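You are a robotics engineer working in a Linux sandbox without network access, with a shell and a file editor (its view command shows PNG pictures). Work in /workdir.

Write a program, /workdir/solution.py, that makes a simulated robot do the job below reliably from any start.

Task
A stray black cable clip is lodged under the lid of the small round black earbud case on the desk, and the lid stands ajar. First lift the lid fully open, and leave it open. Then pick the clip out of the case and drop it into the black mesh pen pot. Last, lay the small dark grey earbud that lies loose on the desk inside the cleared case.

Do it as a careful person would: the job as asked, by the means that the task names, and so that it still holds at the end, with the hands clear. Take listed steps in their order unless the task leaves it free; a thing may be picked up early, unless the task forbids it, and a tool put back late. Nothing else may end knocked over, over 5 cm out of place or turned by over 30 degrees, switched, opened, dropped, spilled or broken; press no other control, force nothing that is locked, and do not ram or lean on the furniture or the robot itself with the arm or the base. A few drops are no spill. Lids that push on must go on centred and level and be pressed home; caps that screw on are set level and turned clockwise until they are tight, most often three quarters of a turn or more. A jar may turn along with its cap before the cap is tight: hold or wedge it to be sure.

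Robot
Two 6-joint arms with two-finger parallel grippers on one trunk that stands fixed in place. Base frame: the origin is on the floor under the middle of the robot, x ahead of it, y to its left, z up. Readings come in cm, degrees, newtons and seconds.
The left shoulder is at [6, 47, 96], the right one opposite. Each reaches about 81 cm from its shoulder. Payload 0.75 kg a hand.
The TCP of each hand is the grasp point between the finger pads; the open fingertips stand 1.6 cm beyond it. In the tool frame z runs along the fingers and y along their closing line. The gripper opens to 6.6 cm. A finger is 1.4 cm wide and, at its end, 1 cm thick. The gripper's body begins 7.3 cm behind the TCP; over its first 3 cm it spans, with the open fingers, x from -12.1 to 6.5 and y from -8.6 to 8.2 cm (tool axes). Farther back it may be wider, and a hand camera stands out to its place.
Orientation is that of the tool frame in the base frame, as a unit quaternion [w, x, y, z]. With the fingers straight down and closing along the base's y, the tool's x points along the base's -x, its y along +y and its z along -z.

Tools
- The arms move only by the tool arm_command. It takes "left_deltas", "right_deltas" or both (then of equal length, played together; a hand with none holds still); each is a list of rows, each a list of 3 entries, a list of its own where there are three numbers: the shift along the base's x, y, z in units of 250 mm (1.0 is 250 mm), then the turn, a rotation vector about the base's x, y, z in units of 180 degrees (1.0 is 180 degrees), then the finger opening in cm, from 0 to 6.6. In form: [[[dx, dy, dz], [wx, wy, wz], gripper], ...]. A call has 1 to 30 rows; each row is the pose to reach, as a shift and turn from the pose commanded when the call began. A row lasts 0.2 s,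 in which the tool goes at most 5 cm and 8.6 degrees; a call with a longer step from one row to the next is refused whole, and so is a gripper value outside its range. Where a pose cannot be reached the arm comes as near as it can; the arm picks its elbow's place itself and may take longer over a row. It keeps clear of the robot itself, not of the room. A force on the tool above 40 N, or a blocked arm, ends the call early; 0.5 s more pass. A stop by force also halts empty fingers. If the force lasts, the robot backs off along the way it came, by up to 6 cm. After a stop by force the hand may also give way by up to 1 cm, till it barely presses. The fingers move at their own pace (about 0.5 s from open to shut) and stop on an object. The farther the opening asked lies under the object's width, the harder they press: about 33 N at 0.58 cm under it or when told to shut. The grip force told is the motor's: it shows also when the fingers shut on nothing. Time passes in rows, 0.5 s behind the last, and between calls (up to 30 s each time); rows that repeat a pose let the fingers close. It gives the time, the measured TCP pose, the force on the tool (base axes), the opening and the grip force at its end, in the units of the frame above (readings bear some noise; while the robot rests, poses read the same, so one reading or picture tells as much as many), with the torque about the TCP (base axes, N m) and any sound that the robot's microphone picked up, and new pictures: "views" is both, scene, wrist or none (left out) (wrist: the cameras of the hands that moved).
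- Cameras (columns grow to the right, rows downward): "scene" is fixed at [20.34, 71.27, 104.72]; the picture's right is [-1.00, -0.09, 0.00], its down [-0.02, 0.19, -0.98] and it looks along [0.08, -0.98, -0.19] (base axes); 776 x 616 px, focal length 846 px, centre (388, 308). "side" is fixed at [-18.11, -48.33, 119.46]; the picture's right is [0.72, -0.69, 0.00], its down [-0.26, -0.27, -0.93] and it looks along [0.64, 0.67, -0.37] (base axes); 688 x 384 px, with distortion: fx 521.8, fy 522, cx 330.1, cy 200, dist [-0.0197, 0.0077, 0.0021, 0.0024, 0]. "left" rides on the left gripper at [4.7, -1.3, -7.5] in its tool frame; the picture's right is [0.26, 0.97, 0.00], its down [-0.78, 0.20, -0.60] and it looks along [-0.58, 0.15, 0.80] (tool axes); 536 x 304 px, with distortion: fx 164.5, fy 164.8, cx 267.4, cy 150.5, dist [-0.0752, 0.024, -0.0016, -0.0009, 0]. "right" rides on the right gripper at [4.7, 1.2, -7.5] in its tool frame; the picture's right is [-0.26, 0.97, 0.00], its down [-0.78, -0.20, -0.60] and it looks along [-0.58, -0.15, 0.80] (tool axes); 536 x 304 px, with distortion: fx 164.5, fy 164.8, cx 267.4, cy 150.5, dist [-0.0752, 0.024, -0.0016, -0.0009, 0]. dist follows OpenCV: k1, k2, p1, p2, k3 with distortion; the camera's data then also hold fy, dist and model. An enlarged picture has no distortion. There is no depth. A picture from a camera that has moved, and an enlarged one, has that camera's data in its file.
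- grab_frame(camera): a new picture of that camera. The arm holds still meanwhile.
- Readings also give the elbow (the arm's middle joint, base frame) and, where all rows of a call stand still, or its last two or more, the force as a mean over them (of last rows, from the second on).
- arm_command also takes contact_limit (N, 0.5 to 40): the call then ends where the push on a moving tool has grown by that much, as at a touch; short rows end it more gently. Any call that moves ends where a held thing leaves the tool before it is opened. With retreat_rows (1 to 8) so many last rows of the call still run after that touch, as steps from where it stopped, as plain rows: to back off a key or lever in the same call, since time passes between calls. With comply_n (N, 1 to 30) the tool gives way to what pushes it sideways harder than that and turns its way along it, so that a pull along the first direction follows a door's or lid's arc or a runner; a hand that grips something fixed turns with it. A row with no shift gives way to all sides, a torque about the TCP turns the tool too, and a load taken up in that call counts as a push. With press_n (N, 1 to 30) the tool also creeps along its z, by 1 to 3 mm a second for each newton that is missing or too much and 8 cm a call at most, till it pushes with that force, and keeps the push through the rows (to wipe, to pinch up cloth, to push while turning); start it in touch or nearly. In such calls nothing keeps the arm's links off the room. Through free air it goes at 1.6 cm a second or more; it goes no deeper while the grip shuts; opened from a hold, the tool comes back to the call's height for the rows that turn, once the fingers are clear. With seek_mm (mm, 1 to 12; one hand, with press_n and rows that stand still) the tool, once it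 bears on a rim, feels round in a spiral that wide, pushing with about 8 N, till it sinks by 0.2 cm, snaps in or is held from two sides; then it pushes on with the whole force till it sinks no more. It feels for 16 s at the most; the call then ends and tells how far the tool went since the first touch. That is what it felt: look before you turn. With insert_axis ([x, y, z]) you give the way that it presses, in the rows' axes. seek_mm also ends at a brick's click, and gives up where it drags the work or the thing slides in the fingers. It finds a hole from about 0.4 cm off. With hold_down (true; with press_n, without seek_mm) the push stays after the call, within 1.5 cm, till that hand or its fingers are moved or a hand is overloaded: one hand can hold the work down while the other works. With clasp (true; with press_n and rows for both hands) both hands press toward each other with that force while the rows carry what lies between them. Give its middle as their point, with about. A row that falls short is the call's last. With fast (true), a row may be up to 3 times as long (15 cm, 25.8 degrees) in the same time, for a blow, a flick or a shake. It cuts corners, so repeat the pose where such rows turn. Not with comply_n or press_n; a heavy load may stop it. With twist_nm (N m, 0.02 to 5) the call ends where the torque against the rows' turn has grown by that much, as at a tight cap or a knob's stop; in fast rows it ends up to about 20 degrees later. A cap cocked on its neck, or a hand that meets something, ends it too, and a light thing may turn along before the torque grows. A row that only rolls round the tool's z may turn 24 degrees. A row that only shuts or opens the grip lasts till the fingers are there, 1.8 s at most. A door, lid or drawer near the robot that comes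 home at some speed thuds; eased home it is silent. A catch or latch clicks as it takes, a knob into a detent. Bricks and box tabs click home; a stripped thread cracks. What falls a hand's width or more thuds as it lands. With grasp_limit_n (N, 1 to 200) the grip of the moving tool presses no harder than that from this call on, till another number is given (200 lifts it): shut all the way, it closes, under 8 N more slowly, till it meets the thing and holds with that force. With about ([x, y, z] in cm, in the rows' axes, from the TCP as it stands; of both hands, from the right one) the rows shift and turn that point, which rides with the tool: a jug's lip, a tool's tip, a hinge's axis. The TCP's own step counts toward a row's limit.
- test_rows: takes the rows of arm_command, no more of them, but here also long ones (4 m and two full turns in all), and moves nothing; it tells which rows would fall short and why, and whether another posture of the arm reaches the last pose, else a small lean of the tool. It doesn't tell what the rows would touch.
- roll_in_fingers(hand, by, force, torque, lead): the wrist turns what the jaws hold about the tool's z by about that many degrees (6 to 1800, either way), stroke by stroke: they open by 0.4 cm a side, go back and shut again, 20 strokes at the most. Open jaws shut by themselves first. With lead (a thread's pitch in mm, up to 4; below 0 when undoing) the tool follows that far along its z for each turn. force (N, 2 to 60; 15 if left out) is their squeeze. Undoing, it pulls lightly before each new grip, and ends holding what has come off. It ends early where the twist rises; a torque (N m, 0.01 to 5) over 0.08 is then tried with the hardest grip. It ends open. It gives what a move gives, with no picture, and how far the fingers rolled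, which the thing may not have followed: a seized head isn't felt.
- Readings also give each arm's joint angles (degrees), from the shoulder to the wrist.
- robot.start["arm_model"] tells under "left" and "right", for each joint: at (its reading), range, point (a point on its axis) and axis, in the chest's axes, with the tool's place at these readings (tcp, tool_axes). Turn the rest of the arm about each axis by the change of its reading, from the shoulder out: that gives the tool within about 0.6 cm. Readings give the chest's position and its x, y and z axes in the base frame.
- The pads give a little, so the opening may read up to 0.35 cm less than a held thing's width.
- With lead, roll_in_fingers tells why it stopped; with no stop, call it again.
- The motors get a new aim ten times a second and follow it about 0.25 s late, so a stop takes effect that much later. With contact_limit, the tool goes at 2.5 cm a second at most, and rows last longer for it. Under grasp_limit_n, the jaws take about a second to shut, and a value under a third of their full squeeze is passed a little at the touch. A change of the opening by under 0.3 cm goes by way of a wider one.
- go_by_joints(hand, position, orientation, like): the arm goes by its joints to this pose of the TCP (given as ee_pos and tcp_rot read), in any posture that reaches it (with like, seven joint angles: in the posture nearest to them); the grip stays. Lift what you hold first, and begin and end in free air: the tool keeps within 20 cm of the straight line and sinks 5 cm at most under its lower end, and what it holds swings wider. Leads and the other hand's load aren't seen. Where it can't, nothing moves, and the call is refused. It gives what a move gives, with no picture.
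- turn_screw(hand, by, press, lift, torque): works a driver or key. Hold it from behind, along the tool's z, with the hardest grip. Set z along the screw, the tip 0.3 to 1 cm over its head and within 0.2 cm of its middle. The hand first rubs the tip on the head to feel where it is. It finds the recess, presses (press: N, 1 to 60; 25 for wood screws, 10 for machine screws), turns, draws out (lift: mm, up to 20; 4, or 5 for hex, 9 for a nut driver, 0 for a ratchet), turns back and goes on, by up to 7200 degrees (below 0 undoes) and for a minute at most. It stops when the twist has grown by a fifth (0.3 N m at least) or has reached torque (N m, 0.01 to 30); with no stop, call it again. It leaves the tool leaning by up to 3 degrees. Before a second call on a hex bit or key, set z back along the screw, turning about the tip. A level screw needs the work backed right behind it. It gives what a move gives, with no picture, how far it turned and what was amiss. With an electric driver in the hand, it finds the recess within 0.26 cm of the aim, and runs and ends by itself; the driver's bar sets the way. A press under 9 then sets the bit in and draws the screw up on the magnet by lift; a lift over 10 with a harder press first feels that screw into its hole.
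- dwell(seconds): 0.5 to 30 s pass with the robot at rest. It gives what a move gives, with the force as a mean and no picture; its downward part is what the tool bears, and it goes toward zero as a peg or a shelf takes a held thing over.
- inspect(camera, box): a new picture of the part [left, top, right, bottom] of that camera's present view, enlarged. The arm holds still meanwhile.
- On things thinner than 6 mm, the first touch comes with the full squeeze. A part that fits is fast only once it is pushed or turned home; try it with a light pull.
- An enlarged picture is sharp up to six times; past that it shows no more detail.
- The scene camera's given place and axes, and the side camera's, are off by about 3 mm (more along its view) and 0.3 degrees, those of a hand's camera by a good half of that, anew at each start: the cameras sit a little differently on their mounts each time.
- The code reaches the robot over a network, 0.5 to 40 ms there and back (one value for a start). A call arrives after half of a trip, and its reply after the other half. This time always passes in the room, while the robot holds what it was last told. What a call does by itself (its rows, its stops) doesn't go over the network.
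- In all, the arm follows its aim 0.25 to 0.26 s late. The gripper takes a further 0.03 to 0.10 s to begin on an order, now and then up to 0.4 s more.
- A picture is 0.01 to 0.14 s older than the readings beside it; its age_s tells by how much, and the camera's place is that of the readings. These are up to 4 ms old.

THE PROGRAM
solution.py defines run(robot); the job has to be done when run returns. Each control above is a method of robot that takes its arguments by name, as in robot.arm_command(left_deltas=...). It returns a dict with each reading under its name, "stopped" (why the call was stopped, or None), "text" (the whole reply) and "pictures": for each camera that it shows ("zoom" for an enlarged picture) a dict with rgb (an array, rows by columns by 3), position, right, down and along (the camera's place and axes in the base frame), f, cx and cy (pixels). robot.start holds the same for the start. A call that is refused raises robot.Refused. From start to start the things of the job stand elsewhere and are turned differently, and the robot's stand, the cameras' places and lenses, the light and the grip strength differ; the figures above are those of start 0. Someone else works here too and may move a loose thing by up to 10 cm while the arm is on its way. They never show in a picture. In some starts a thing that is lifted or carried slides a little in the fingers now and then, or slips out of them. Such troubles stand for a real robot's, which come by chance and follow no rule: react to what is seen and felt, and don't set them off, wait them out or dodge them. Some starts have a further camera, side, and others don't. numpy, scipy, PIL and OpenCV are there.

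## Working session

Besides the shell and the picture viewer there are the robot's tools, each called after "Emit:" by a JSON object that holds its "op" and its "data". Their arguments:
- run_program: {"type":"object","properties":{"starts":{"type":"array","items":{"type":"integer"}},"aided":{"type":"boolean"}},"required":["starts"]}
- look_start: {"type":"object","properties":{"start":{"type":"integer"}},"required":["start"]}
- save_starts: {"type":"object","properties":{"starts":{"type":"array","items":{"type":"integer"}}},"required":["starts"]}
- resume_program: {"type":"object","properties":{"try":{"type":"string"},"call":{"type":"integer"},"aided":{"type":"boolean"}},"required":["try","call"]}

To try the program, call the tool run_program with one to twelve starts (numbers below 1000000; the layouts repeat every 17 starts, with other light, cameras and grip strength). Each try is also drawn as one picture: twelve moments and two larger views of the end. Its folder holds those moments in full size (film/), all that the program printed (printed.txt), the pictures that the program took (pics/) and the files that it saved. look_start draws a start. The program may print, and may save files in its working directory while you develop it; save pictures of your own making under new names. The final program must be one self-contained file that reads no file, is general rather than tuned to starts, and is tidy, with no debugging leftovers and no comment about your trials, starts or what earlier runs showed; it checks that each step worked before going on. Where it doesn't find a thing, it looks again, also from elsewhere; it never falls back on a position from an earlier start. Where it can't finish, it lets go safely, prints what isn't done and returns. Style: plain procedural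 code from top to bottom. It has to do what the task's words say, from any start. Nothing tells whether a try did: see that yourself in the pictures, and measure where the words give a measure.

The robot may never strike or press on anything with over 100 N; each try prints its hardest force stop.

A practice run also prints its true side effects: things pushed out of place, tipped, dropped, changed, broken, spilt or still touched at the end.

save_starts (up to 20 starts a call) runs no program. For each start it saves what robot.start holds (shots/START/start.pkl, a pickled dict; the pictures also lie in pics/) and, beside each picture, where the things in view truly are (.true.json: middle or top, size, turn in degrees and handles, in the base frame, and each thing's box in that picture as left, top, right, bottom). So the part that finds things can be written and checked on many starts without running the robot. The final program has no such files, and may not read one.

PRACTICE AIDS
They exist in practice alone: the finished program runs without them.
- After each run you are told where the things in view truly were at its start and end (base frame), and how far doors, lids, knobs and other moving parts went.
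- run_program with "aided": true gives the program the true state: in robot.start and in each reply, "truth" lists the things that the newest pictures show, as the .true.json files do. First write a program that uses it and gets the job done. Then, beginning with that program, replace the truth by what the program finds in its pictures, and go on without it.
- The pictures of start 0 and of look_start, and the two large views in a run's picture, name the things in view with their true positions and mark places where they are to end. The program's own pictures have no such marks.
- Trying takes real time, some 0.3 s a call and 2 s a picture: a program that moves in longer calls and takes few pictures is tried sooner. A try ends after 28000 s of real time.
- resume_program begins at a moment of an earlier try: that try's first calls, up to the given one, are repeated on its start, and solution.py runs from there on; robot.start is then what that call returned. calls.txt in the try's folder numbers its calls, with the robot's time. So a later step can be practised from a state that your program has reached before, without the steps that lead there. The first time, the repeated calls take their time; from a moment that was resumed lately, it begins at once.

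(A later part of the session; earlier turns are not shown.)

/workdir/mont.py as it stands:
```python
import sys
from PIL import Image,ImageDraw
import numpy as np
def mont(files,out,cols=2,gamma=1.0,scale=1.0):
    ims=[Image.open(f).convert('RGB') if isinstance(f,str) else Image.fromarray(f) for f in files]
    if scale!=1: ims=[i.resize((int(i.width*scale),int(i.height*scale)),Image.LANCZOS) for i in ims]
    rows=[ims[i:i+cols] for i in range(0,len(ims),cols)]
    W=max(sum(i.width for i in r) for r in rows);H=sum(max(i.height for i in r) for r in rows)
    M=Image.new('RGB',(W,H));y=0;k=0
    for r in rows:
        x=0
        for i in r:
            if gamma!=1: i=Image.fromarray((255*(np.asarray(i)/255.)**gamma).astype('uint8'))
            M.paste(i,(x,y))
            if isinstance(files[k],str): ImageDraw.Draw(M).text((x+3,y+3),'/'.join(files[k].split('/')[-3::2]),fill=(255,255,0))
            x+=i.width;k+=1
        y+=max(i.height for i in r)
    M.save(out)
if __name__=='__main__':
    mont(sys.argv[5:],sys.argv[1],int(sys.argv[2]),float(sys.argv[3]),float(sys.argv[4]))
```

```bash
cd /workdir; sed -n 520,1100p main.py
```

```text
def slopes(function, belief, indices):
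    value = function(belief)
    slope = np.zeros((len(value), len(belief)))
    for index in indices:
        slope[:, index] = (function(belief + 1e-4 * (np.arange(len(belief)) == index)) - value) / 1e-4
    return slope


def weigh(gaps, indices, weights, start, mean, spread):
    """The belief that best suits both these gaps and a prior: (belief, its spread, the misfit)."""
    trust, belief = np.linalg.inv(spread), start
    for _ in range(3):
        slope = slopes(gaps, belief, indices)
        information = trust + slope.T @ (weights[:, None] * slope)
        belief = belief - np.linalg.solve(information, slope.T @ (weights * gaps(belief)) + trust @ (belief - mean))
    misfit = weights @ gaps(belief) ** 2 + (belief - mean) @ trust @ (belief - mean)
    return belief, np.linalg.inv(information), misfit


def fit(picture, shape, indices, mean, spread, reaches, count=60, rough=0.025):
    """Fit the parts that shape(belief) gives, with their swell, to the picture's edges."""
    result = SimpleNamespace(belief=mean, quality=0.0)
    for reach in reaches:
        parts, _ = shape(result.belief)
        pairs, share, at, normals = outline(picture, parts, count)
        scale = np.vstack(parts)[pairs[:, 0], 2] / picture["f"]
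        spots, sharp = edges(picture, at, normals, int(np.clip(reach / scale.mean(), 3, 60)))
        if sharp.sum() < 10:
            return SimpleNamespace(quality=0.0)

        def gaps(belief):
            parts, swell = shape(belief)
            ends = np.vstack(parts)[pairs]
            model = pixels(picture, ends[:, 0] + share[:, None] * (ends[:, 1] - ends[:, 0]))
            return np.sum((model - spots) * normals, axis=1) * scale + swell

        noise = np.hypot(rough, 0.5 * scale)
        weights = sharp / (2 * noise) ** 2 / (1 + (gaps(result.belief) / np.maximum(noise, reach / 3)) ** 2)
        result.belief, result.spread, result.misfit = weigh(gaps, indices, weights, result.belief, mean, spread)
    shown = sample(picture["free"], at[None])[0] > 0.99
    result.quality = np.sum(sharp & (np.abs(gaps(result.belief)) < 2.5 * noise)) / max(shown.sum(), 0.5 * len(at))
    result.gaps, result.weights = gaps, weights
    return result


def loosened(name, doubt):
    """The spread with what was known of a thing forgotten."""
    spread, slot = job.spread.copy(), SLOT[name]
    spread[slot, :], spread[:, slot] = 0, 0
    spread[slot, slot] = np.diag(doubt ** 2)
    return spread


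def in_view(name, thing, share=0.35):
    """The thing's points that the camera can see, in its frame; none if they are less than this share."""
    lens, view = camera(job.angles, job.belief)
    points = (np.vstack(solids(name, thing)) - lens) @ view
    shown = (points[:, 2] > 3) & (sample(unhidden(job.optics), pixels(job.optics, points)[None])[0] > 0.99)
    return points[shown & (shown.mean() >= share)]


def measure(name, guess, span):
    """Look closely for a thing near a guess. If it is there, update the belief and say so."""
    slot, points = SLOT[name], in_view(name, guess)
    if len(points) == 0:
        return False
    picture = photograph(points, span + 1.5 * (name == "case"))
    step = 0.15 if name in SIZE else 0.3
    found = matches(name, picture, [guess[:3]], span, step, variants(name, False))
    if not found:
        return False

    def shape(belief):
        lens, view = camera(picture["angles"], belief)
        return [(part - lens) @ view for part in solids(name, belief[slot])], belief[slot][5]

    indices, mean = np.r_[:MOUNT.stop, slot], job.belief.copy()
    mean[slot] = found[0][1]
    reaches = np.array([3, 2, 1.2, 0.7, 0.5, 0.5]) * step
    rough, least = (0.06, 0.45) if name == "pot" else (0.025, 0.6)
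    result = fit(picture, shape, indices, mean, loosened(name, UNKNOWN), reaches, rough=rough)
    if result.quality < least or result.misfit > 60:
        return False
    belief, spread, misfit = weigh(result.gaps, indices, result.weights, result.belief, job.belief, job.spread)
    stayed = name in job.known and misfit < result.misfit + 25
    job.belief, job.spread = (belief, spread) if stayed else (result.belief, result.spread)
    job.known.add(name)
    return True


def measure_fingers():
    """Find how the camera sits on its mount from where it sees the fingertips."""
    picture = photograph(np.vstack(seen_fingers(job.opening, (0, 2), job.belief)), 0.6)
    picture["free"][:] = 0
    for part in seen_fingers(job.opening, (0, 0.2), job.belief):
        cv2.circle(picture["free"], pixels(picture, part.mean(axis=0)).astype(int).tolist(), int(picture["f"] / 8), 1, -1)
    result = fit(picture, lambda belief: (seen_fingers(job.opening, (0, 2.5), belief), 0), np.r_[MOUNT],
                 job.belief, job.spread, (0.5, 0.4, 0.25, 0.15, 0.1, 0.1), 100)
    if result.quality > 0.45:
        job.belief, job.spread = result.belief, result.spread
    return result.quality > 0.45


def search(names):
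    """Search all that the hand's camera sees of the desk; gives the names still missing."""
    picture = photograph()
    centres = block(*WORK_AREA, (DESK, DESK), gap=6)[::2]
    missing = []
    for name in names:
        found = matches(name, picture, centres, 3, 0.3 if name in SIZE else 0.6, variants(name, True))
        guesses = []
        for score, thing in found:
            taken = guesses + [where(other) for other in job.known - {name, "clip"}]
            if score > 0.05 and all(np.linalg.norm(thing[:2] - other[:2]) > 2 for other in taken):
                guesses.append(thing)
        if not any(measure(name, guess, 1.2) for guess in guesses[:4]):
            missing.append(name)
    return missing


def look(name):
    """Check on a thing from where the hand is: where it was last, or else anywhere in view."""
    return measure(name, where(name), 1.2) or not search([name])


def look_at(target, distance, yaw=-15, pitch=10, lowest=0):
    """Point the fingers at a place from this far off, as nearly in this direction as is possible."""
    best = choose([(abs(y - yaw) / 30 + abs(p - pitch) / 15, [backed((target, aim(y * DEG, p * DEG)), distance)], job.grip)
                   for y, p in product(range(-90, 91, 15), range(-10, 71, 10))], room=3)
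    return best is not None and travel(best[1][0], lowest)


def look_down(lens):
    """Hold the camera at this place so that it sees straight down."""
    ways = [aim(yaw * DEG, pitch * DEG) for yaw, pitch in product(range(-180, 180, 20), range(-68, 0, 10))]
    best = choose([(np.linalg.norm(turn_of(axes @ DOWNWARD)) / 2, [(lens - axes @ job.lens, axes)], job.grip)
                   for axes in ways], room=3)
    return best is not None and travel(best[1][0])


def find(*names):
    """Search the desk from one place after another, aslant and then from above. Says whether all were found."""
    last = where(names[0])[:2] if where(names[0])[2] else np.array([40, 8])
    places = sorted(SEARCH_PLACES, key=lambda place: np.linalg.norm(place - last))
    missing = search(names)
    for from_above, (x, y) in product((False, True), places):
        if not missing:
            break
        place = np.array([x, y, DESK])
        if look_down(place + 27 * UP) if from_above else look_at(place, 25, lowest=14):
            missing = search(missing)
    return not missing


def need(*names):
    if not find(*names):
        raise RuntimeError("could not find the " + " or the ".join(names))


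def survey():
    """Find the things, and learn the arm's errors by looking at them from several sides."""
    need("pot", "case", "earbud")
    for distance, yaw, pitch in ((24, -60, 30), (12, -45, 0), (18, 30, 30), (13, 0, 40)):
        if look_at(where("case")[:3], distance, yaw, pitch):
            if not look("case"):
                need("case")
            for name in ("pot", "earbud"):
                measure(name, where(name), 1.2)
            measure_fingers()


def spot_in(holder, name):
    """Look for a small thing on the floor of the case or the pot, which is smooth but for what lies on it."""
    (radius, bottom, mouth), (width, length, height) = HOLLOW[holder], SIZE[name]
    middle, (lens, view) = where(holder)[:3], camera(job.angles, job.belief)
    picture = photograph((middle + lathe([(radius, bottom)]) - lens) @ view, 1)
    x, y = np.meshgrid(*[np.linspace(-3.6, 3.6, 181)] * 2)
    points = middle + np.dstack([x, y, 0 * x + bottom])
    entries = points + (lens - points) * (mouth - bottom) / (lens[2] - DESK - bottom) - middle
    spots = pixels(picture, (points - lens) @ view)
    floor = np.maximum(np.hypot(x, y), np.hypot(entries[..., 0], entries[..., 1])) < radius
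    floor &= sample(picture["free"], spots) > 0.99
    if floor.sum() < 3000:
        return False
    light = cv2.GaussianBlur(sample(picture["colour"], spots).mean(axis=2), (0, 0), 1)
    slope = (np.gradient(light, 0.04, axis=1) + 1j * np.gradient(light, 0.04, axis=0)) / (np.median(light[floor]) + 8)
    steep = floor * np.maximum(np.abs(slope) - 2.5 * np.percentile(np.abs(slope[floor]), 30), 0)
    yaw = np.angle(np.sum(steep ** 2 * np.exp(2j * np.angle(slope)))) / 2
    across, along = x * np.cos(yaw) + y * np.sin(yaw), y * np.cos(yaw) - x * np.sin(yaw)
    footprint = 1.0 * (np.abs(across) < width / 2 + 0.3) * (np.abs(along) < length / 2 + 0.3)
    response = cv2.filter2D(np.minimum(steep, 1), -1, footprint / footprint.sum(), borderType=cv2.BORDER_CONSTANT)
    best = np.unravel_index(response.argmax(), response.shape)
    job.response = response[best]
    if response[best] < 0.12:
        return False
    near = np.hypot(x - x[best], y - y[best]) < length / 2 + 0.5
    top = np.average(points[near], axis=0, weights=steep[near] ** 2)
    top += (lens - top) * height / (lens[2] - top[2])
    job.belief[SLOT[name]] = top[0], top[1], DESK + bottom, yaw, 0, 0
    job.spread = loosened(name, UNKNOWN)
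    return True


def check_case():
    """Look into the case from in front of it."""
    for _ in range(3):
        case = where("case")
        if not (look_at(case[:3] + UP, 10, case[3] / DEG - 15, 10) and look("case")):
            need("case")
        elif not shifted("case", case, 2):
            return
    raise RuntimeError("there is no good view into the case")


def shifted(name, before, limit):
    return np.linalg.norm(where(name)[:2] - before[:2]) > limit


def still_there(name):
    """Look at a thing once more; say whether it is where it was."""
    before, case = where(name), where("case")
    if name in SIZE and before[2] > DESK + 0.4:
        seen = look("case") and not shifted("case", case, 0.6) and spot_in("case", name)
    else:
        seen = look(name)
    turned = abs(np.sin(where(name)[3] - before[3])) > 0.3 and name != "pot"
    return seen and not turned and not shifted(name, before, 0.8)


# ---------------------------------------------------------------- the lid

def lid_arc(yaw, pitch, angles):
    """Poses with the leading corner of the shut fingers under the lid at these angles of it."""
    case = where("case")
    axes, under = aim(case[3] + yaw, pitch), [-HINGE[0] - 2.3 * np.cos(yaw), -2.3 * np.sin(yaw), 0]
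    points = [case[:3] + turn(case[3] * UP) @ (HINGE + turn([0, angle, 0]) @ under) for angle in angles]
    return [(point + FINGER[0, 2] * axes[:, 0], axes) for point in points]


def lid_path(yaw, pitch, shares):
    """Poses over and in front of the lid's gap, and then along its arc to a little past fully open."""
    first = max(where("case")[4] - 11 * DEG, 12 * DEG)
    arc = lid_arc(yaw, pitch, first + (LID_OPEN + 15 * DEG - first) * np.r_[0, shares])
    front = arc[0][0] - 2.6 * turn((where("case")[3] + yaw) * UP)[:, 0]
    return [(front + 4.5 * UP, arc[0][1]), (front + UP, arc[0][1]), (front, arc[0][1])] + arc


def push_lid():
    """Slip the shut fingers under the lid and lead it open."""
    best = choose([((yaw / 20) ** 2 + (54 - pitch) / 10, lid_path(yaw * DEG, pitch * DEG, (0.25, 0.5, 0.75, 1)), 0,
                    yaw * DEG, pitch * DEG) for yaw, pitch in product(range(-60, 61, 10), (54, 48, 42))],
                  touching=("lid", "case", "rim"))
    if best is None:
        raise RuntimeError("there is no room to reach under the lid")
    set_grip(0)
    if not (travel(best[1][0]) and still_there("case")):
        return
    path = lid_path(*best[3:], eased(12))
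    if move(path[1]) and move(path[2], 0.5) and move(path[3], 0.7):
        job.belief[SLOT["case"]][4] = LID_OPEN
        for part in (path[4:-5], path[-5:]):
            route = trace(job.angles, part)
            if route is None or not follow(route):
                break
    move(backed(pose_now(), 5), 1)
    set_grip(6.6)


def open_lid():
    for _ in range(6):
        if where("case")[4] > LID_OPEN - 2.5 * DEG:
            return
        push_lid()
        check_case()
    raise RuntimeError("the lid would not stay open")


# ---------------------------------------------------------------- picking and placing

def grip_pose(place, yaw, pitch, side, opening):
    """The pose whose fingertips all but touch the support round a small thing at this place."""
    axes = aim(yaw, pitch, side)
    tip = place - 0.5 * np.clip(pitch / (35 * DEG), -1, 1) * axes[:, 0]
    tip[2] = place[2] + 0.08 - (np.vstack(fingers(opening, [0])) @ axes.T)[:, 2].min()
    return tip, axes


def choose_grip(place, ways):
    """Of (cost, yaw, pitch, side, opening), the best way for the fingers to come down to a place."""
    touching = ("desk", "case") if place[2] > DESK + 0.4 else ("desk",)
    options = []
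    for cost, *way in ways:
        pose = grip_pose(place, *way)
        cost += abs(turn_of(pose[1] @ DOWNWARD)[2]) / 3
        options.append((cost, [backed(pose, back) for back in (7, 3.5, 1.5, 0)], way[3], way))
    return choose(options, touching, 1.2)


def plan_pick(name):
    """The best grip on a small thing: upright, and square to its longer sides, as far as there is room."""
    thing, ways = where(name), []
    points = solids(name, thing)[0]
    for by in range(0, 360, 15):
        yaw = thing[3] + by * DEG
        width = np.ptp(points @ aim(yaw, 0)[:, 1])
        cost = 2 * abs(np.sin(2 * by * DEG)) + 2 * (width - SIZE[name][0])
        ways += [(cost + (pitch / 25) ** 2 + abs(side) / 5, yaw, pitch * DEG, side * DEG, width + 1.25)
                 for pitch, side in product(range(-48, 49, 8), (0, -7, 7))]
    return choose_grip(thing[:3], ways)


def come_down(target, unmoved):
    """Approach the pose that target() gives along the fingers, checking twice on the way."""
    if not (travel(backed(target(), 7)) and unmoved() and move(backed(target(), 3.5), 1) and unmoved()):
        return False
    return all(move(backed(target(), back), 0.5) for back in (1.8, 0.9, 0.35, 0))


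def withdraw():
    if pose_now()[0][2] < DESK + 4:
        move(backed(pose_now(), 3.5), 0.7)


def holding():
    return job.grip == 0 and job.opening > 0.3


def pick(name):
    """Take a small thing and lift it. Says whether the fingers hold it."""
    best = plan_pick(name)
    if best is None:
        raise RuntimeError("there is no room to grip the " + name)
    yaw, job.pitch, side, opening = best[3]
    skew, job.taken_from = yaw - where(name)[3], where(name)[:3]
    set_grip(opening)

    def target():
        thing = where(name)
        return grip_pose(thing[:3], yaw + np.arcsin(np.sin(2 * (thing[3] + skew - yaw))) / 2, job.pitch, side, opening)

    if come_down(target, lambda: still_there(name)):
        set_grip(0, 15)
        if not 0.3 < job.opening < opening - 0.8:
            set_grip(opening)
    withdraw()
    return holding()


def lay(place, unmoved):
    """Set what the fingers hold down at place(), the way up that it lay, and let go."""
    opening = job.opening + 0.9
    best = choose_grip(place(), [((by / 10) ** 2, yaw * DEG, job.pitch + by * DEG, 0, opening)
                                 for yaw, by in product(range(-180, 180, 15), (0, -8, 8, -16, 16, -24, 24))])
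    if best is None:
        raise RuntimeError("there is no room to set down what is held")
    lift = (0.05 + 0.8 * abs(np.sin(best[3][1] - job.pitch))) * UP
    if come_down(lambda: grip_pose(place() + lift, *best[3]), lambda: holding() and unmoved()) and holding():
        set_grip(opening)
    withdraw()


def drop_in_pot():
    """Carry the clip into the pot's mouth and let go. Says whether it was let go there."""
    pot = where("pot")
    if not (look_at(pot[:3] + POT_HEIGHT * UP, 10, -30, 10) and holding()):
        return False
    if not look("pot"):
        need("pot")
    if shifted("pot", pot, 2):
        return False
    opening, inward = job.opening + 1, (job.shoulder - pot[:3]) * [1, 1, 0]

    def target(yaw, pitch, depth, near):
        mouth = where("pot")[:3] + (POT_HEIGHT - depth) * UP + near * inward / np.linalg.norm(inward)
        return mouth, aim(yaw * DEG, pitch * DEG)

    best = choose([(abs(way[0] + 30) / 60 + way[1] / 25 + (2 - way[2]) + 1.5 * way[3],
                    [backed(target(*way), back) for back in (6, 3, 0)], opening, way)
                   for way in product(range(-90, 91, 15), range(0, 81, 10), (2, 0.5, -1), (0, 1.3))], ("pot",), 1.2)
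    if best is None:
        raise RuntimeError("the pen pot is out of reach")
    let_go = (travel(best[1][0]) and holding() and still_there("pot")
              and move(backed(target(*best[3]), 2), 1) and move(target(*best[3]), 0.7) and holding())
    if let_go:
        set_grip(opening)
    move(backed(target(*best[3]), 8))
    return let_go and still_there("pot")


def locate(name):
    """Find a small thing that is not in the fingers: in the open case, or else on the desk."""
    set_grip(6.6)
    check_case()
    job.known.discard(name)
    if where("case")[4] > 60 * DEG and spot_in("case", name):
        return True
    job.belief[SLOT[name]][2] = DESK
    return find(name)


# ---------------------------------------------------------------- the job

def barred():
    """Whether the earbud will be much harder to reach once the lid is open."""
    case, costs = where("case"), []
    for state in (np.r_[case[:3] + turn(case[3] * UP)[:, 0], case[3], LID_OPEN, 0], case):
        job.belief[SLOT["case"]] = state
        costs.append((plan_pick("earbud") or [HOPELESS])[0])
    return costs[0] > max(7, costs[1] + 2)


def bare_spot():
    """A bare place on the desk beside the case."""
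    case = where("case")
    look_at(case[:3], 18, case[3] / DEG - 15)
    picture, options = photograph(), []
    lens, view = camera(job.angles, job.belief)
    for distance, angle in product((8.5, 11), range(-150, 151, 20)):
        spot = case[:3] + distance * turn((case[3] + angle * DEG) * UP)[:, 0]
        patch = pixels(picture, (spot + lathe([(1, 0), (2, 0), (3, 0)]) - lens) @ view)[None]
        crowding = 11 - np.linalg.norm(spot - where("pot")[:3])
        if abs(angle) > 60 and spot[0] > 33 and crowding < 0:
            bare = np.mean(woodness(sample(picture["colour"], patch)) > 0.06)
            options.append((np.linalg.norm(spot - where("earbud")[:3]) + 100 * (1 - bare), *spot))
    if not options:
        raise RuntimeError("there is no bare place beside the case")
    return np.array(min(options)[1:])


def make_way():
    """Lay the earbud aside first if the open lid would bar the way to it."""
    for _ in range(5):
        if not barred():
            return
        spot = bare_spot()
        if pick("earbud"):
            for _ in range(3):
                if holding():
                    lay(lambda: spot, lambda: True)
            job.belief[SLOT["earbud"]][:2] = spot[:2]
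        if holding() or not locate("earbud"):
            raise RuntimeError("the earbud could not be laid aside")


def seen_in_pot():
    set_grip(6.6)
    return look_down(where("pot")[:3] + (POT_HEIGHT + 14) * UP) and look("pot") and spot_in("pot", "clip")


def remove_clip():
    let_go = False
    for _ in range(10):
        if not holding():
            if locate("clip"):
                pick("clip")
            elif let_go or seen_in_pot():
                return
            else:
                raise RuntimeError("could not find the clip")
        let_go = holding() and drop_in_pot()
        if let_go and seen_in_pot():
            return
    raise RuntimeError("the clip could not be brought into the pen pot")


def stow_earbud():
    for _ in range(10):
        if holding() or pick("earbud"):
            lay(lambda: np.r_[where("case")[:2], CASE_FLOOR], lambda: still_there("case"))
        if not holding():
            if not locate("earbud"):
                raise RuntimeError("could not find the earbud")
            if where("earbud")[2] > DESK + 0.4 and not shifted("earbud", where("case"), 1.2):
                return
    raise RuntimeError("the earbud could not be laid in the case")


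def retire():
    """Put back whatever is still held, and take the hand up and clear."""
    if holding():
        with suppress(RuntimeError):
            lay(lambda: job.taken_from, lambda: True)
    if holding():
        set_grip(job.opening + 1)
    move(raised(pose_now(), 18))


def run(robot):
    job.robot = robot
    undone = ["open the lid", "drop the clip into the pen pot", "lay the earbud in the case", "leave the lid open"]
    take_arm("left")
    try:
        park("right")
        survey()
        make_way()
        for step in (open_lid, remove_clip, stow_earbud, open_lid):
            step()
            undone.pop(0)
    except (RuntimeError, robot.Refused) as trouble:
        print(f"Stopped: {trouble}. Not done: {'; '.join(undone)}.")
    with suppress(robot.Refused):
        retire()
```

```bash
cd /workdir; cat debug.py; grep -n "" runs/013_start4/log.txt | sed -n '/\[117/,/\[143/p' | cut -c1-240 | head -80
```

```text
# ================================================================ DEBUG HOOKS (dev builds only)
import pickle as _pickle, time as _time, traceback as _tb
_LOG, _TXT, _D = [], [], SimpleNamespace(truth={}, t=0, n=0, pic=None, fit=None, match=None)
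_NAMES = {"case": "earbud case", "pot": "pen pot", "earbud": "left earbud", "clip": "cable clip"}
np.set_printoptions(precision=2, suppress=True, linewidth=200)
def _say(*a):
    _TXT.append(f"[{_D.n:3d} {_D.t:6.1f}] " + " ".join(str(x) for x in a))
class _Spy:
    def __init__(s, r):
        s.r, s.start, s.Refused = r, r.start, r.Refused
        s._truth(r.start)
    def _truth(s, rep):
        for t in rep.get("truth", []) or []:
            old = _D.truth.get(t["name"])
            if old and t["name"] in _NAMES.values() and np.linalg.norm(np.subtract(old["centre"], t["centre"])) > 0.25:
                _say("   TRUTH moved", t["name"], old["centre"], "->", t["centre"], "yaw", old.get("yaw"), t.get("yaw"), "tilt", t.get("tilt"))
            _D.truth[t["name"]] = t
    def __getattr__(s, k):
        def call(**kw):
            try:
                rep = getattr(s.r, k)(**kw)
            except s.Refused as e:
                _say("REFUSED", k, e); raise
            _D.n += 1; _D.t = rep.get("time_s", _D.t); s._truth(rep)
            if rep.get("stopped"): _say("STOPPED", k, rep["stopped"])
            snd = [l for l in rep.get("text", "").splitlines() if "sound" in l.lower() or "short" in l.lower()]
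            if snd: _say("TEXT", snd)
            _D.rep = rep if "left_ee_pos" in rep else getattr(_D, "rep", None)
            return rep
        return call
def _wrap(name, after, before=None):
    f = globals().get(name)
    if f is None: return
    def g(*a, **k):
        pre = before(*a, **k) if before else None
        out = f(*a, **k); after(out, pre, *a, **k); return out
    globals()[name] = g
def _err(name):
    t = _D.truth.get(_NAMES[name])
    if not t: return ""
    e = f"err {where(name)[:2] - t['centre'][:2]}"
    if name == "case": e += f" yaw {t['yaw'] + 90} lid {_D.truth.get('earbud case lid', {}).get('now')}"
    if name in SIZE: e += f" yaw {t['yaw']}"
    return e
def _keep(kind, name, ok, extra=None):
    p = _D.pic
    if p is None: return
    _LOG.append(dict(kind=kind, name=name, ok=ok, n=_D.n, pic={k: v for k, v in p.items() if k not in ("colour", "free", "rgb")},
                     png=cv2.imencode(".png", p["rgb"])[1], opening=job.opening, belief=job.belief.copy(), spread=job.spread.copy(), truth=dict(_D.truth), known=set(job.known),
                     fitted=getattr(_D.fit, "belief", None), quality=getattr(_D.fit, "quality", None), extra=extra))
def _clear(*a, **k):
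    _D.pic = _D.fit = _D.match = None; _D.mis = []
    return dict(belief=job.belief.copy(), spread=job.spread.copy(), known=set(job.known), args=a)
def _after_measure(out, pre, name, guess, *a, **k):
    if _D.pic is None: return _say("measure", name, "out of view")
    w = where(name); w[3:5] /= DEG
    q = _D.fit
    _say("measure", name, "OK" if out else "no", f"score {_D.match[0][0] if _D.match else -1:.2f} q {getattr(q, 'quality', -1):.2f} misfit {getattr(q, 'misfit', -1):.0f}/{_D.mis[-1] if _D.mis else -1:.0f}",
         *((w, _err(name), "off", job.belief[OFFSETS] / DEG, "sh", job.belief[SHIFT]) if out else ("at", guess[:2])))
    _keep("measure", name, out, pre)
_wrap("photograph", lambda out, pre, *a, **k: setattr(_D, "pic", out))
_wrap("fit", lambda out, pre, *a, **k: setattr(_D, "fit", out))
_wrap("weigh", lambda out, pre, *a, **k: _D.mis.append(out[2]))
_wrap("matches", lambda out, pre, *a, **k: setattr(_D, "match", out))
_wrap("measure", _after_measure, _clear)
_wrap("measure_fingers", lambda out, pre: (_say("fingers", out, f"q {_D.fit.quality:.2f}", job.belief[MOUNT]), _keep("fingers", "fingers", out, pre)), _clear)
_wrap("spot_in", lambda out, pre, holder, name: (_say("spot", holder, name, out, f"{getattr(job, 'response', 0):.2f}", where(name)[:3], f"{where(name)[3] / DEG:.0f}", _err(name)), _keep("spot", name, out, pre)), _clear)
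def _miss(goal):
    p = pose_now()
    return f"to {goal[0]} miss {p[0] - goal[0]} rot {np.linalg.norm(turn_of(p[1] @ goal[1].T)) / DEG:.1f} F {_D.rep[job.hand + '_ft_force']} open {job.opening} stretch {stretch(p):.1f}"
_wrap("move", lambda out, pre, goal, *a, **k: _say("move", out, _miss(goal)))
_wrap("travel", lambda out, pre, goal, *a, **k: _say("travel", out, _miss(goal), "q", (job.angles / DEG).round()))
_wrap("set_grip", lambda out, pre, o, *a, **k: _say("grip", round(o, 2), "->", job.opening, _D.rep[job.hand + "_gripper_force"]))
_wrap("choose", lambda out, pre, options, touching=(), *a, **k: _say("choose", None if out is None else (f"cost {out[0]:.1f} gap {min(clearance(p, out[2], touching) for p in out[1]):.2f}", out[2:])) if touching or out is None else None)
for _n in ("search", "find", "survey", "push_lid", "check_case", "open_lid", "pick", "drop_in_pot", "lay", "remove_clip", "stow_earbud", "locate", "make_way", "barred", "bare_spot", "seen_in_pot"):
    _wrap(_n, (lambda n: lambda out, pre, *a, **k: _say("--", n, "->", out))(_n), (lambda n: lambda *a, **k: _say("==", n, *[x for x in a if not callable(x)]))(_n))
_SERVO = []
_wrap("command", lambda out, pre, rows, **k: _SERVO.append((pre, rows, job.angles, job.opening, out["stopped"], out[job.hand + "_ft_force"])), lambda *a, **k: (job.angles, job.slack))
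_run = run
def run(robot):
    t0 = _time.time()
    try:
        _run(_Spy(robot))
    except Exception:
        _say(_tb.format_exc()); print(_tb.format_exc()[-600:])
    _say("real time", round(_time.time() - t0), "cpu", round(_time.process_time()))
    open("log.txt", "w").write("\n".join(_TXT) + "\n")
    _pickle.dump(dict(log=_LOG, servo=_SERVO, job={k: v for k, v in vars(job).items() if k != "robot"}), open("log.pkl", "wb"))
174:[117  217.6]    TRUTH moved left earbud [47.7, 22.8, 75.7] -> [47.3, 23.5, 78.9] yaw 44.0 44.0 tilt 1
175:[117  217.6] move True to [47.59 22.99 78.95] miss [-0.12  0.3  -0.31] rot 0.4 F [13.6, -7.9, -6.9] open 1.54 stretch 45.3
176:[117  217.6] -- pick -> True
177:[117  217.6] == lay
178:[117  217.6] choose ('cost 1.8 gap 0.78', (2.44, [0.5235987755982988, 0.2792526803190927, 0, 2.44]))
179:[118  224.5]    TRUTH moved left earbud [47.3, 23.5, 78.9] -> [43.2, 13.7, 83.6] yaw 44.0 119.0 tilt 8
180:[119  225.3] travel True to [43.7  14.08 83.21] miss [ 0.07 -0.04 -0.04] rot 0.1 F [-9.9, 12.9, 0.2] open 1.54 stretch 49.2 q [ 48.  34.  83. -17.  60.  85.]
181:[120  225.3] measure case OK score 0.09 q 0.84 misfit 2/21 [45.2  14.96 75.29 -0.67 99.94 -0.02] err [-0.9  -0.34] yaw -2.0 lid 100.0 off [ 0.78 -0.05  0.86  0.19  0.55  1.5 ] sh [-0.3  -0.28 -0.01]
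182:[121  228.0]    TRUTH moved left earbud [43.3, 13.6, 83.4] -> [45.4, 14.9, 80.1] yaw 119.0 119.0 tilt 9
183:[121  228.0] move True to [44.55 14.59 79.85] miss [0.01 0.04 0.11] rot 0.3 F [-9.7, 7.7, 3.8] open 1.54 stretch 48.9
184:[121  228.0] measure case out of view
185:[121  228.0] == search ['case']
186:[122  228.0] measure case out of view
187:[122  228.0] measure case out of view
188:[122  228.0] measure case out of view
189:[122  228.0] measure case out of view
190:[122  228.0] -- search -> ['case']
191:[122  228.0] -- lay -> None
192:[122  228.0] == lay
193:[122  228.0] choose ('cost 1.8 gap 0.78', (2.44, [0.5235987755982988, 0.2792526803190927, 0, 2.44]))
194:[123  231.2]    TRUTH moved left earbud [45.4, 14.9, 80.1] -> [44.5, 14.3, 83.2] yaw 119.0 119.0 tilt 8
195:[123  231.2] travel True to [43.71 14.1  83.21] miss [-0.05 -0.03 -0.25] rot 0.5 F [-0.4, 0.5, -9.0] open 1.54 stretch 49.1 q [ 46.  35.  82. -17.  60.  84.]
196:[123  231.2] measure case out of view
197:[123  231.2] == search ['case']
198:[124  231.2] measure case out of view
199:[124  231.2] measure case out of view
200:[124  231.2] measure case out of view
201:[125  231.2] measure case no score 0.05 q 0.37 misfit 12/12 at [63.73 33.33]
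202:[125  231.2] -- search -> ['case']
203:[125  231.2] -- lay -> None
204:[125  231.2] == lay
205:[125  231.2] choose ('cost 1.8 gap 0.78', (2.44, [0.5235987755982988, 0.2792526803190927, 0, 2.44]))
206:[126  235.4]    TRUTH moved left earbud [44.5, 14.3, 83.2] -> [44.6, 14.4, 83.5] yaw 119.0 119.0 tilt 9
207:[126  235.4] travel True to [43.71 14.1  83.21] miss [0.12 0.01 0.1 ] rot 0.2 F [1.1, 1.0, -7.9] open 1.54 stretch 49.2 q [ 46.  34.  82. -17.  60.  84.]
208:[127  235.4] measure case OK score 0.70 q 0.83 misfit 3/3 [45.2  14.96 75.29 -0.67 99.93 -0.02] err [-0.9  -0.34] yaw -2.0 lid 100.0 off [ 0.81 -0.    0.89  0.1   0.59  1.5 ] sh [-0.32 -0.28 -0.01]
209:[128  238.1]    TRUTH moved left earbud [44.6, 14.4, 83.5] -> [45.5, 14.6, 80.6] yaw 119.0 119.0 tilt 9
210:[128  238.1] move True to [44.55 14.58 79.85] miss [ 0.08 -0.18  0.5 ] rot 0.4 F [0.9, -2.9, 5.1] open 1.54 stretch 49.0
211:[128  238.1] measure case out of view
212:[128  238.1] == search ['case']
213:[129  238.1] measure case out of view
214:[129  238.1] measure case out of view
215:[129  238.1] measure case out of view
216:[129  238.1] measure case out of view
217:[129  238.1] -- search -> ['case']
218:[129  238.1] -- lay -> None
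219:[129  238.1] == lay
220:[129  238.1] choose ('cost 1.8 gap 0.78', (2.44, [0.5235987755982988, 0.2792526803190927, 0, 2.44]))
221:[130  241.6]    TRUTH moved left earbud [45.5, 14.6, 80.6] -> [44.6, 14.4, 83.2] yaw 119.0 119.0 tilt 8
222:[130  241.6] travel True to [43.72 14.1  83.21] miss [ 0.06  0.1  -0.29] rot 0.4 F [6.2, -5.3, -8.4] open 1.54 stretch 48.9 q [ 46.  34.  83. -17.  59.  84.]
223:[130  241.6] measure case out of view
224:[130  241.6] == search ['case']
225:[131  241.6] measure case out of view
226:[131  241.6] measure case out of view
227:[131  241.6] measure case out of view
228:[132  241.6] measure case no score 0.04 q 0.32 misfit 11/11 at [63.73 33.33]
229:[132  241.6] -- search -> ['case']
230:[132  241.6] -- lay -> None
231:[132  241.6] == lay
232:[132  241.6] choose ('cost 1.8 gap 0.78', (2.44, [0.5235987755982988, 0.2792526803190927, 0, 2.44]))
233:[133  245.7]    TRUTH moved left earbud [44.6, 14.4, 83.2] -> [44.4, 14.3, 83.4] yaw 119.0 119.0 tilt 8
234:[133  245.7] travel True to [43.72 14.1  83.21] miss [-0.21  0.03  0.01] rot 0.3 F [0.2, 1.0, -8.2] open 1.54 stretch 49.0 q [ 47.  34.  82. -17.  60.  84.]
235:[133  245.7] measure case out of view
236:[133  245.7] == search ['case']
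237:[134  245.7] measure case out of view
238:[134  245.7] measure case out of view
239:[134  245.7] measure case out of view
240:[135  245.7] measure case no score -0.12 q 0.26 misfit 8/8 at [61.29 32.58]
241:[135  245.7] -- search -> ['case']
242:[135  245.7] -- lay -> None
243:[135  245.7] == lay
244:[135  245.7] choose ('cost 1.8 gap 0.78', (2.44, [0.5235987755982988, 0.2792526803190927, 0, 2.44]))
245:[136  249.8]    TRUTH moved left earbud [44.4, 14.3, 83.5] -> [44.6, 14.1, 83.8] yaw 119.0 119.0 tilt 9
246:[136  249.8] travel True to [43.72 14.1  83.21] miss [-0.01 -0.2   0.33] rot 0.2 F [-11.6, 11.8, 1.4] open 1.54 stretch 49.3 q [ 47.  34.  82. -17.  61.  84.]
247:[137  249.8] measure case OK score 0.71 q 0.81 misfit 3/3 [45.2  14.95 75.29 -0.67 99.93 -0.02] err [-0.9  -0.35] yaw -2.0 lid 100.0 off [ 0.82 -0.02  0.87  0.03  0.59  1.53] sh [-0.32 -0.29 -0.01]
248:[138  252.6]    TRUTH moved left earbud [44.6, 14.1, 83.8] -> [45.4, 15.0, 79.9] yaw 119.0 119.0 tilt 8
249:[138  252.6] move True to [44.56 14.58 79.85] miss [ 0.07  0.21 -0.09] rot 0.2 F [1.3, -3.2, 5.5] open 1.54 stretch 48.9
250:[138  252.6] measure case out of view
251:[138  252.6] == search ['case']
252:[139  252.6] measure case out of view
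253:[139  252.6] measure case out of view
```

```bash
cd /workdir; ls runs/013_start4 runs/013_start4/pics | head -40; cat show.py; python3 show.py 013_start4 "n>=105 and n<=128"
```

```text
runs/013_start4:
calls.txt
film
film.png
log.pkl
log.txt
pics
printed.txt
solution.py

runs/013_start4/pics:
000_left.json
000_left.png
000_right.json
000_right.png
000_scene.json
000_scene.png
000_side.json
000_side.png
005_left.json
005_left.png
006_zoom.json
006_zoom.png
007_zoom.json
007_zoom.png
008_zoom.json
008_zoom.png
012_zoom.json
012_zoom.png
013_zoom.json
013_zoom.png
014_zoom.json
014_zoom.png
015_zoom.json
015_zoom.png
018_zoom.json
018_zoom.png
019_zoom.json
019_zoom.png
020_zoom.json
"""python3 show.py RUN [filter] -> /tmp/a.png with overlays"""
import sys,pickle,cv2,numpy as np
sys.path.insert(0,'/workdir')
import main as M
from mont import mont
def load(run):
    D=pickle.load(open(f'/workdir/runs/{run}/log.pkl','rb'));vars(M.job).update(D['job'])
    for e in D['log']: e['pic']['rgb']=cv2.imdecode(e['png'],1)
    return D['log']
def overlay(e,g=.6):
    p=e['pic'];im=(255*(p['rgb']/255.)**g).astype('uint8');b=e['fitted'] if e['fitted'] is not None else e['belief']
    if e['kind']=='fingers': parts=M.seen_fingers(e['opening'],(0,2.5),b)
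    else:
        lens,view=M.camera(p['angles'],b);parts=[(a-lens)@view for a in M.solids(e['name'],b[M.SLOT[e['name']]])]
    for u in M.outline(p,parts,60)[2]:
        if abs(u).max()<3000: cv2.circle(im,(int(round(u[0])),int(round(u[1]))),1,(0,255,0) if e['ok'] else (255,0,0),-1)
    cv2.putText(im,f"{e['n']} {e['kind']} {e['name']} {e['quality'] or 0:.2f}",(4,16),0,.6,(255,255,0),1,cv2.LINE_AA)
    return im
if __name__=='__main__':
    f=sys.argv[2] if len(sys.argv)>2 else 'True';ims=[]
    for run in sys.argv[1].split(','):
        ims+=[overlay(e) for e in load(run) if eval(f,dict(e))]
    print(len(ims));ims=ims[:30];c=3 if len(ims)<=12 else 4 if len(ims)<=20 else 5
    mont(ims,'/tmp/a.png',c,1,min(1,2.8/c))
6
```

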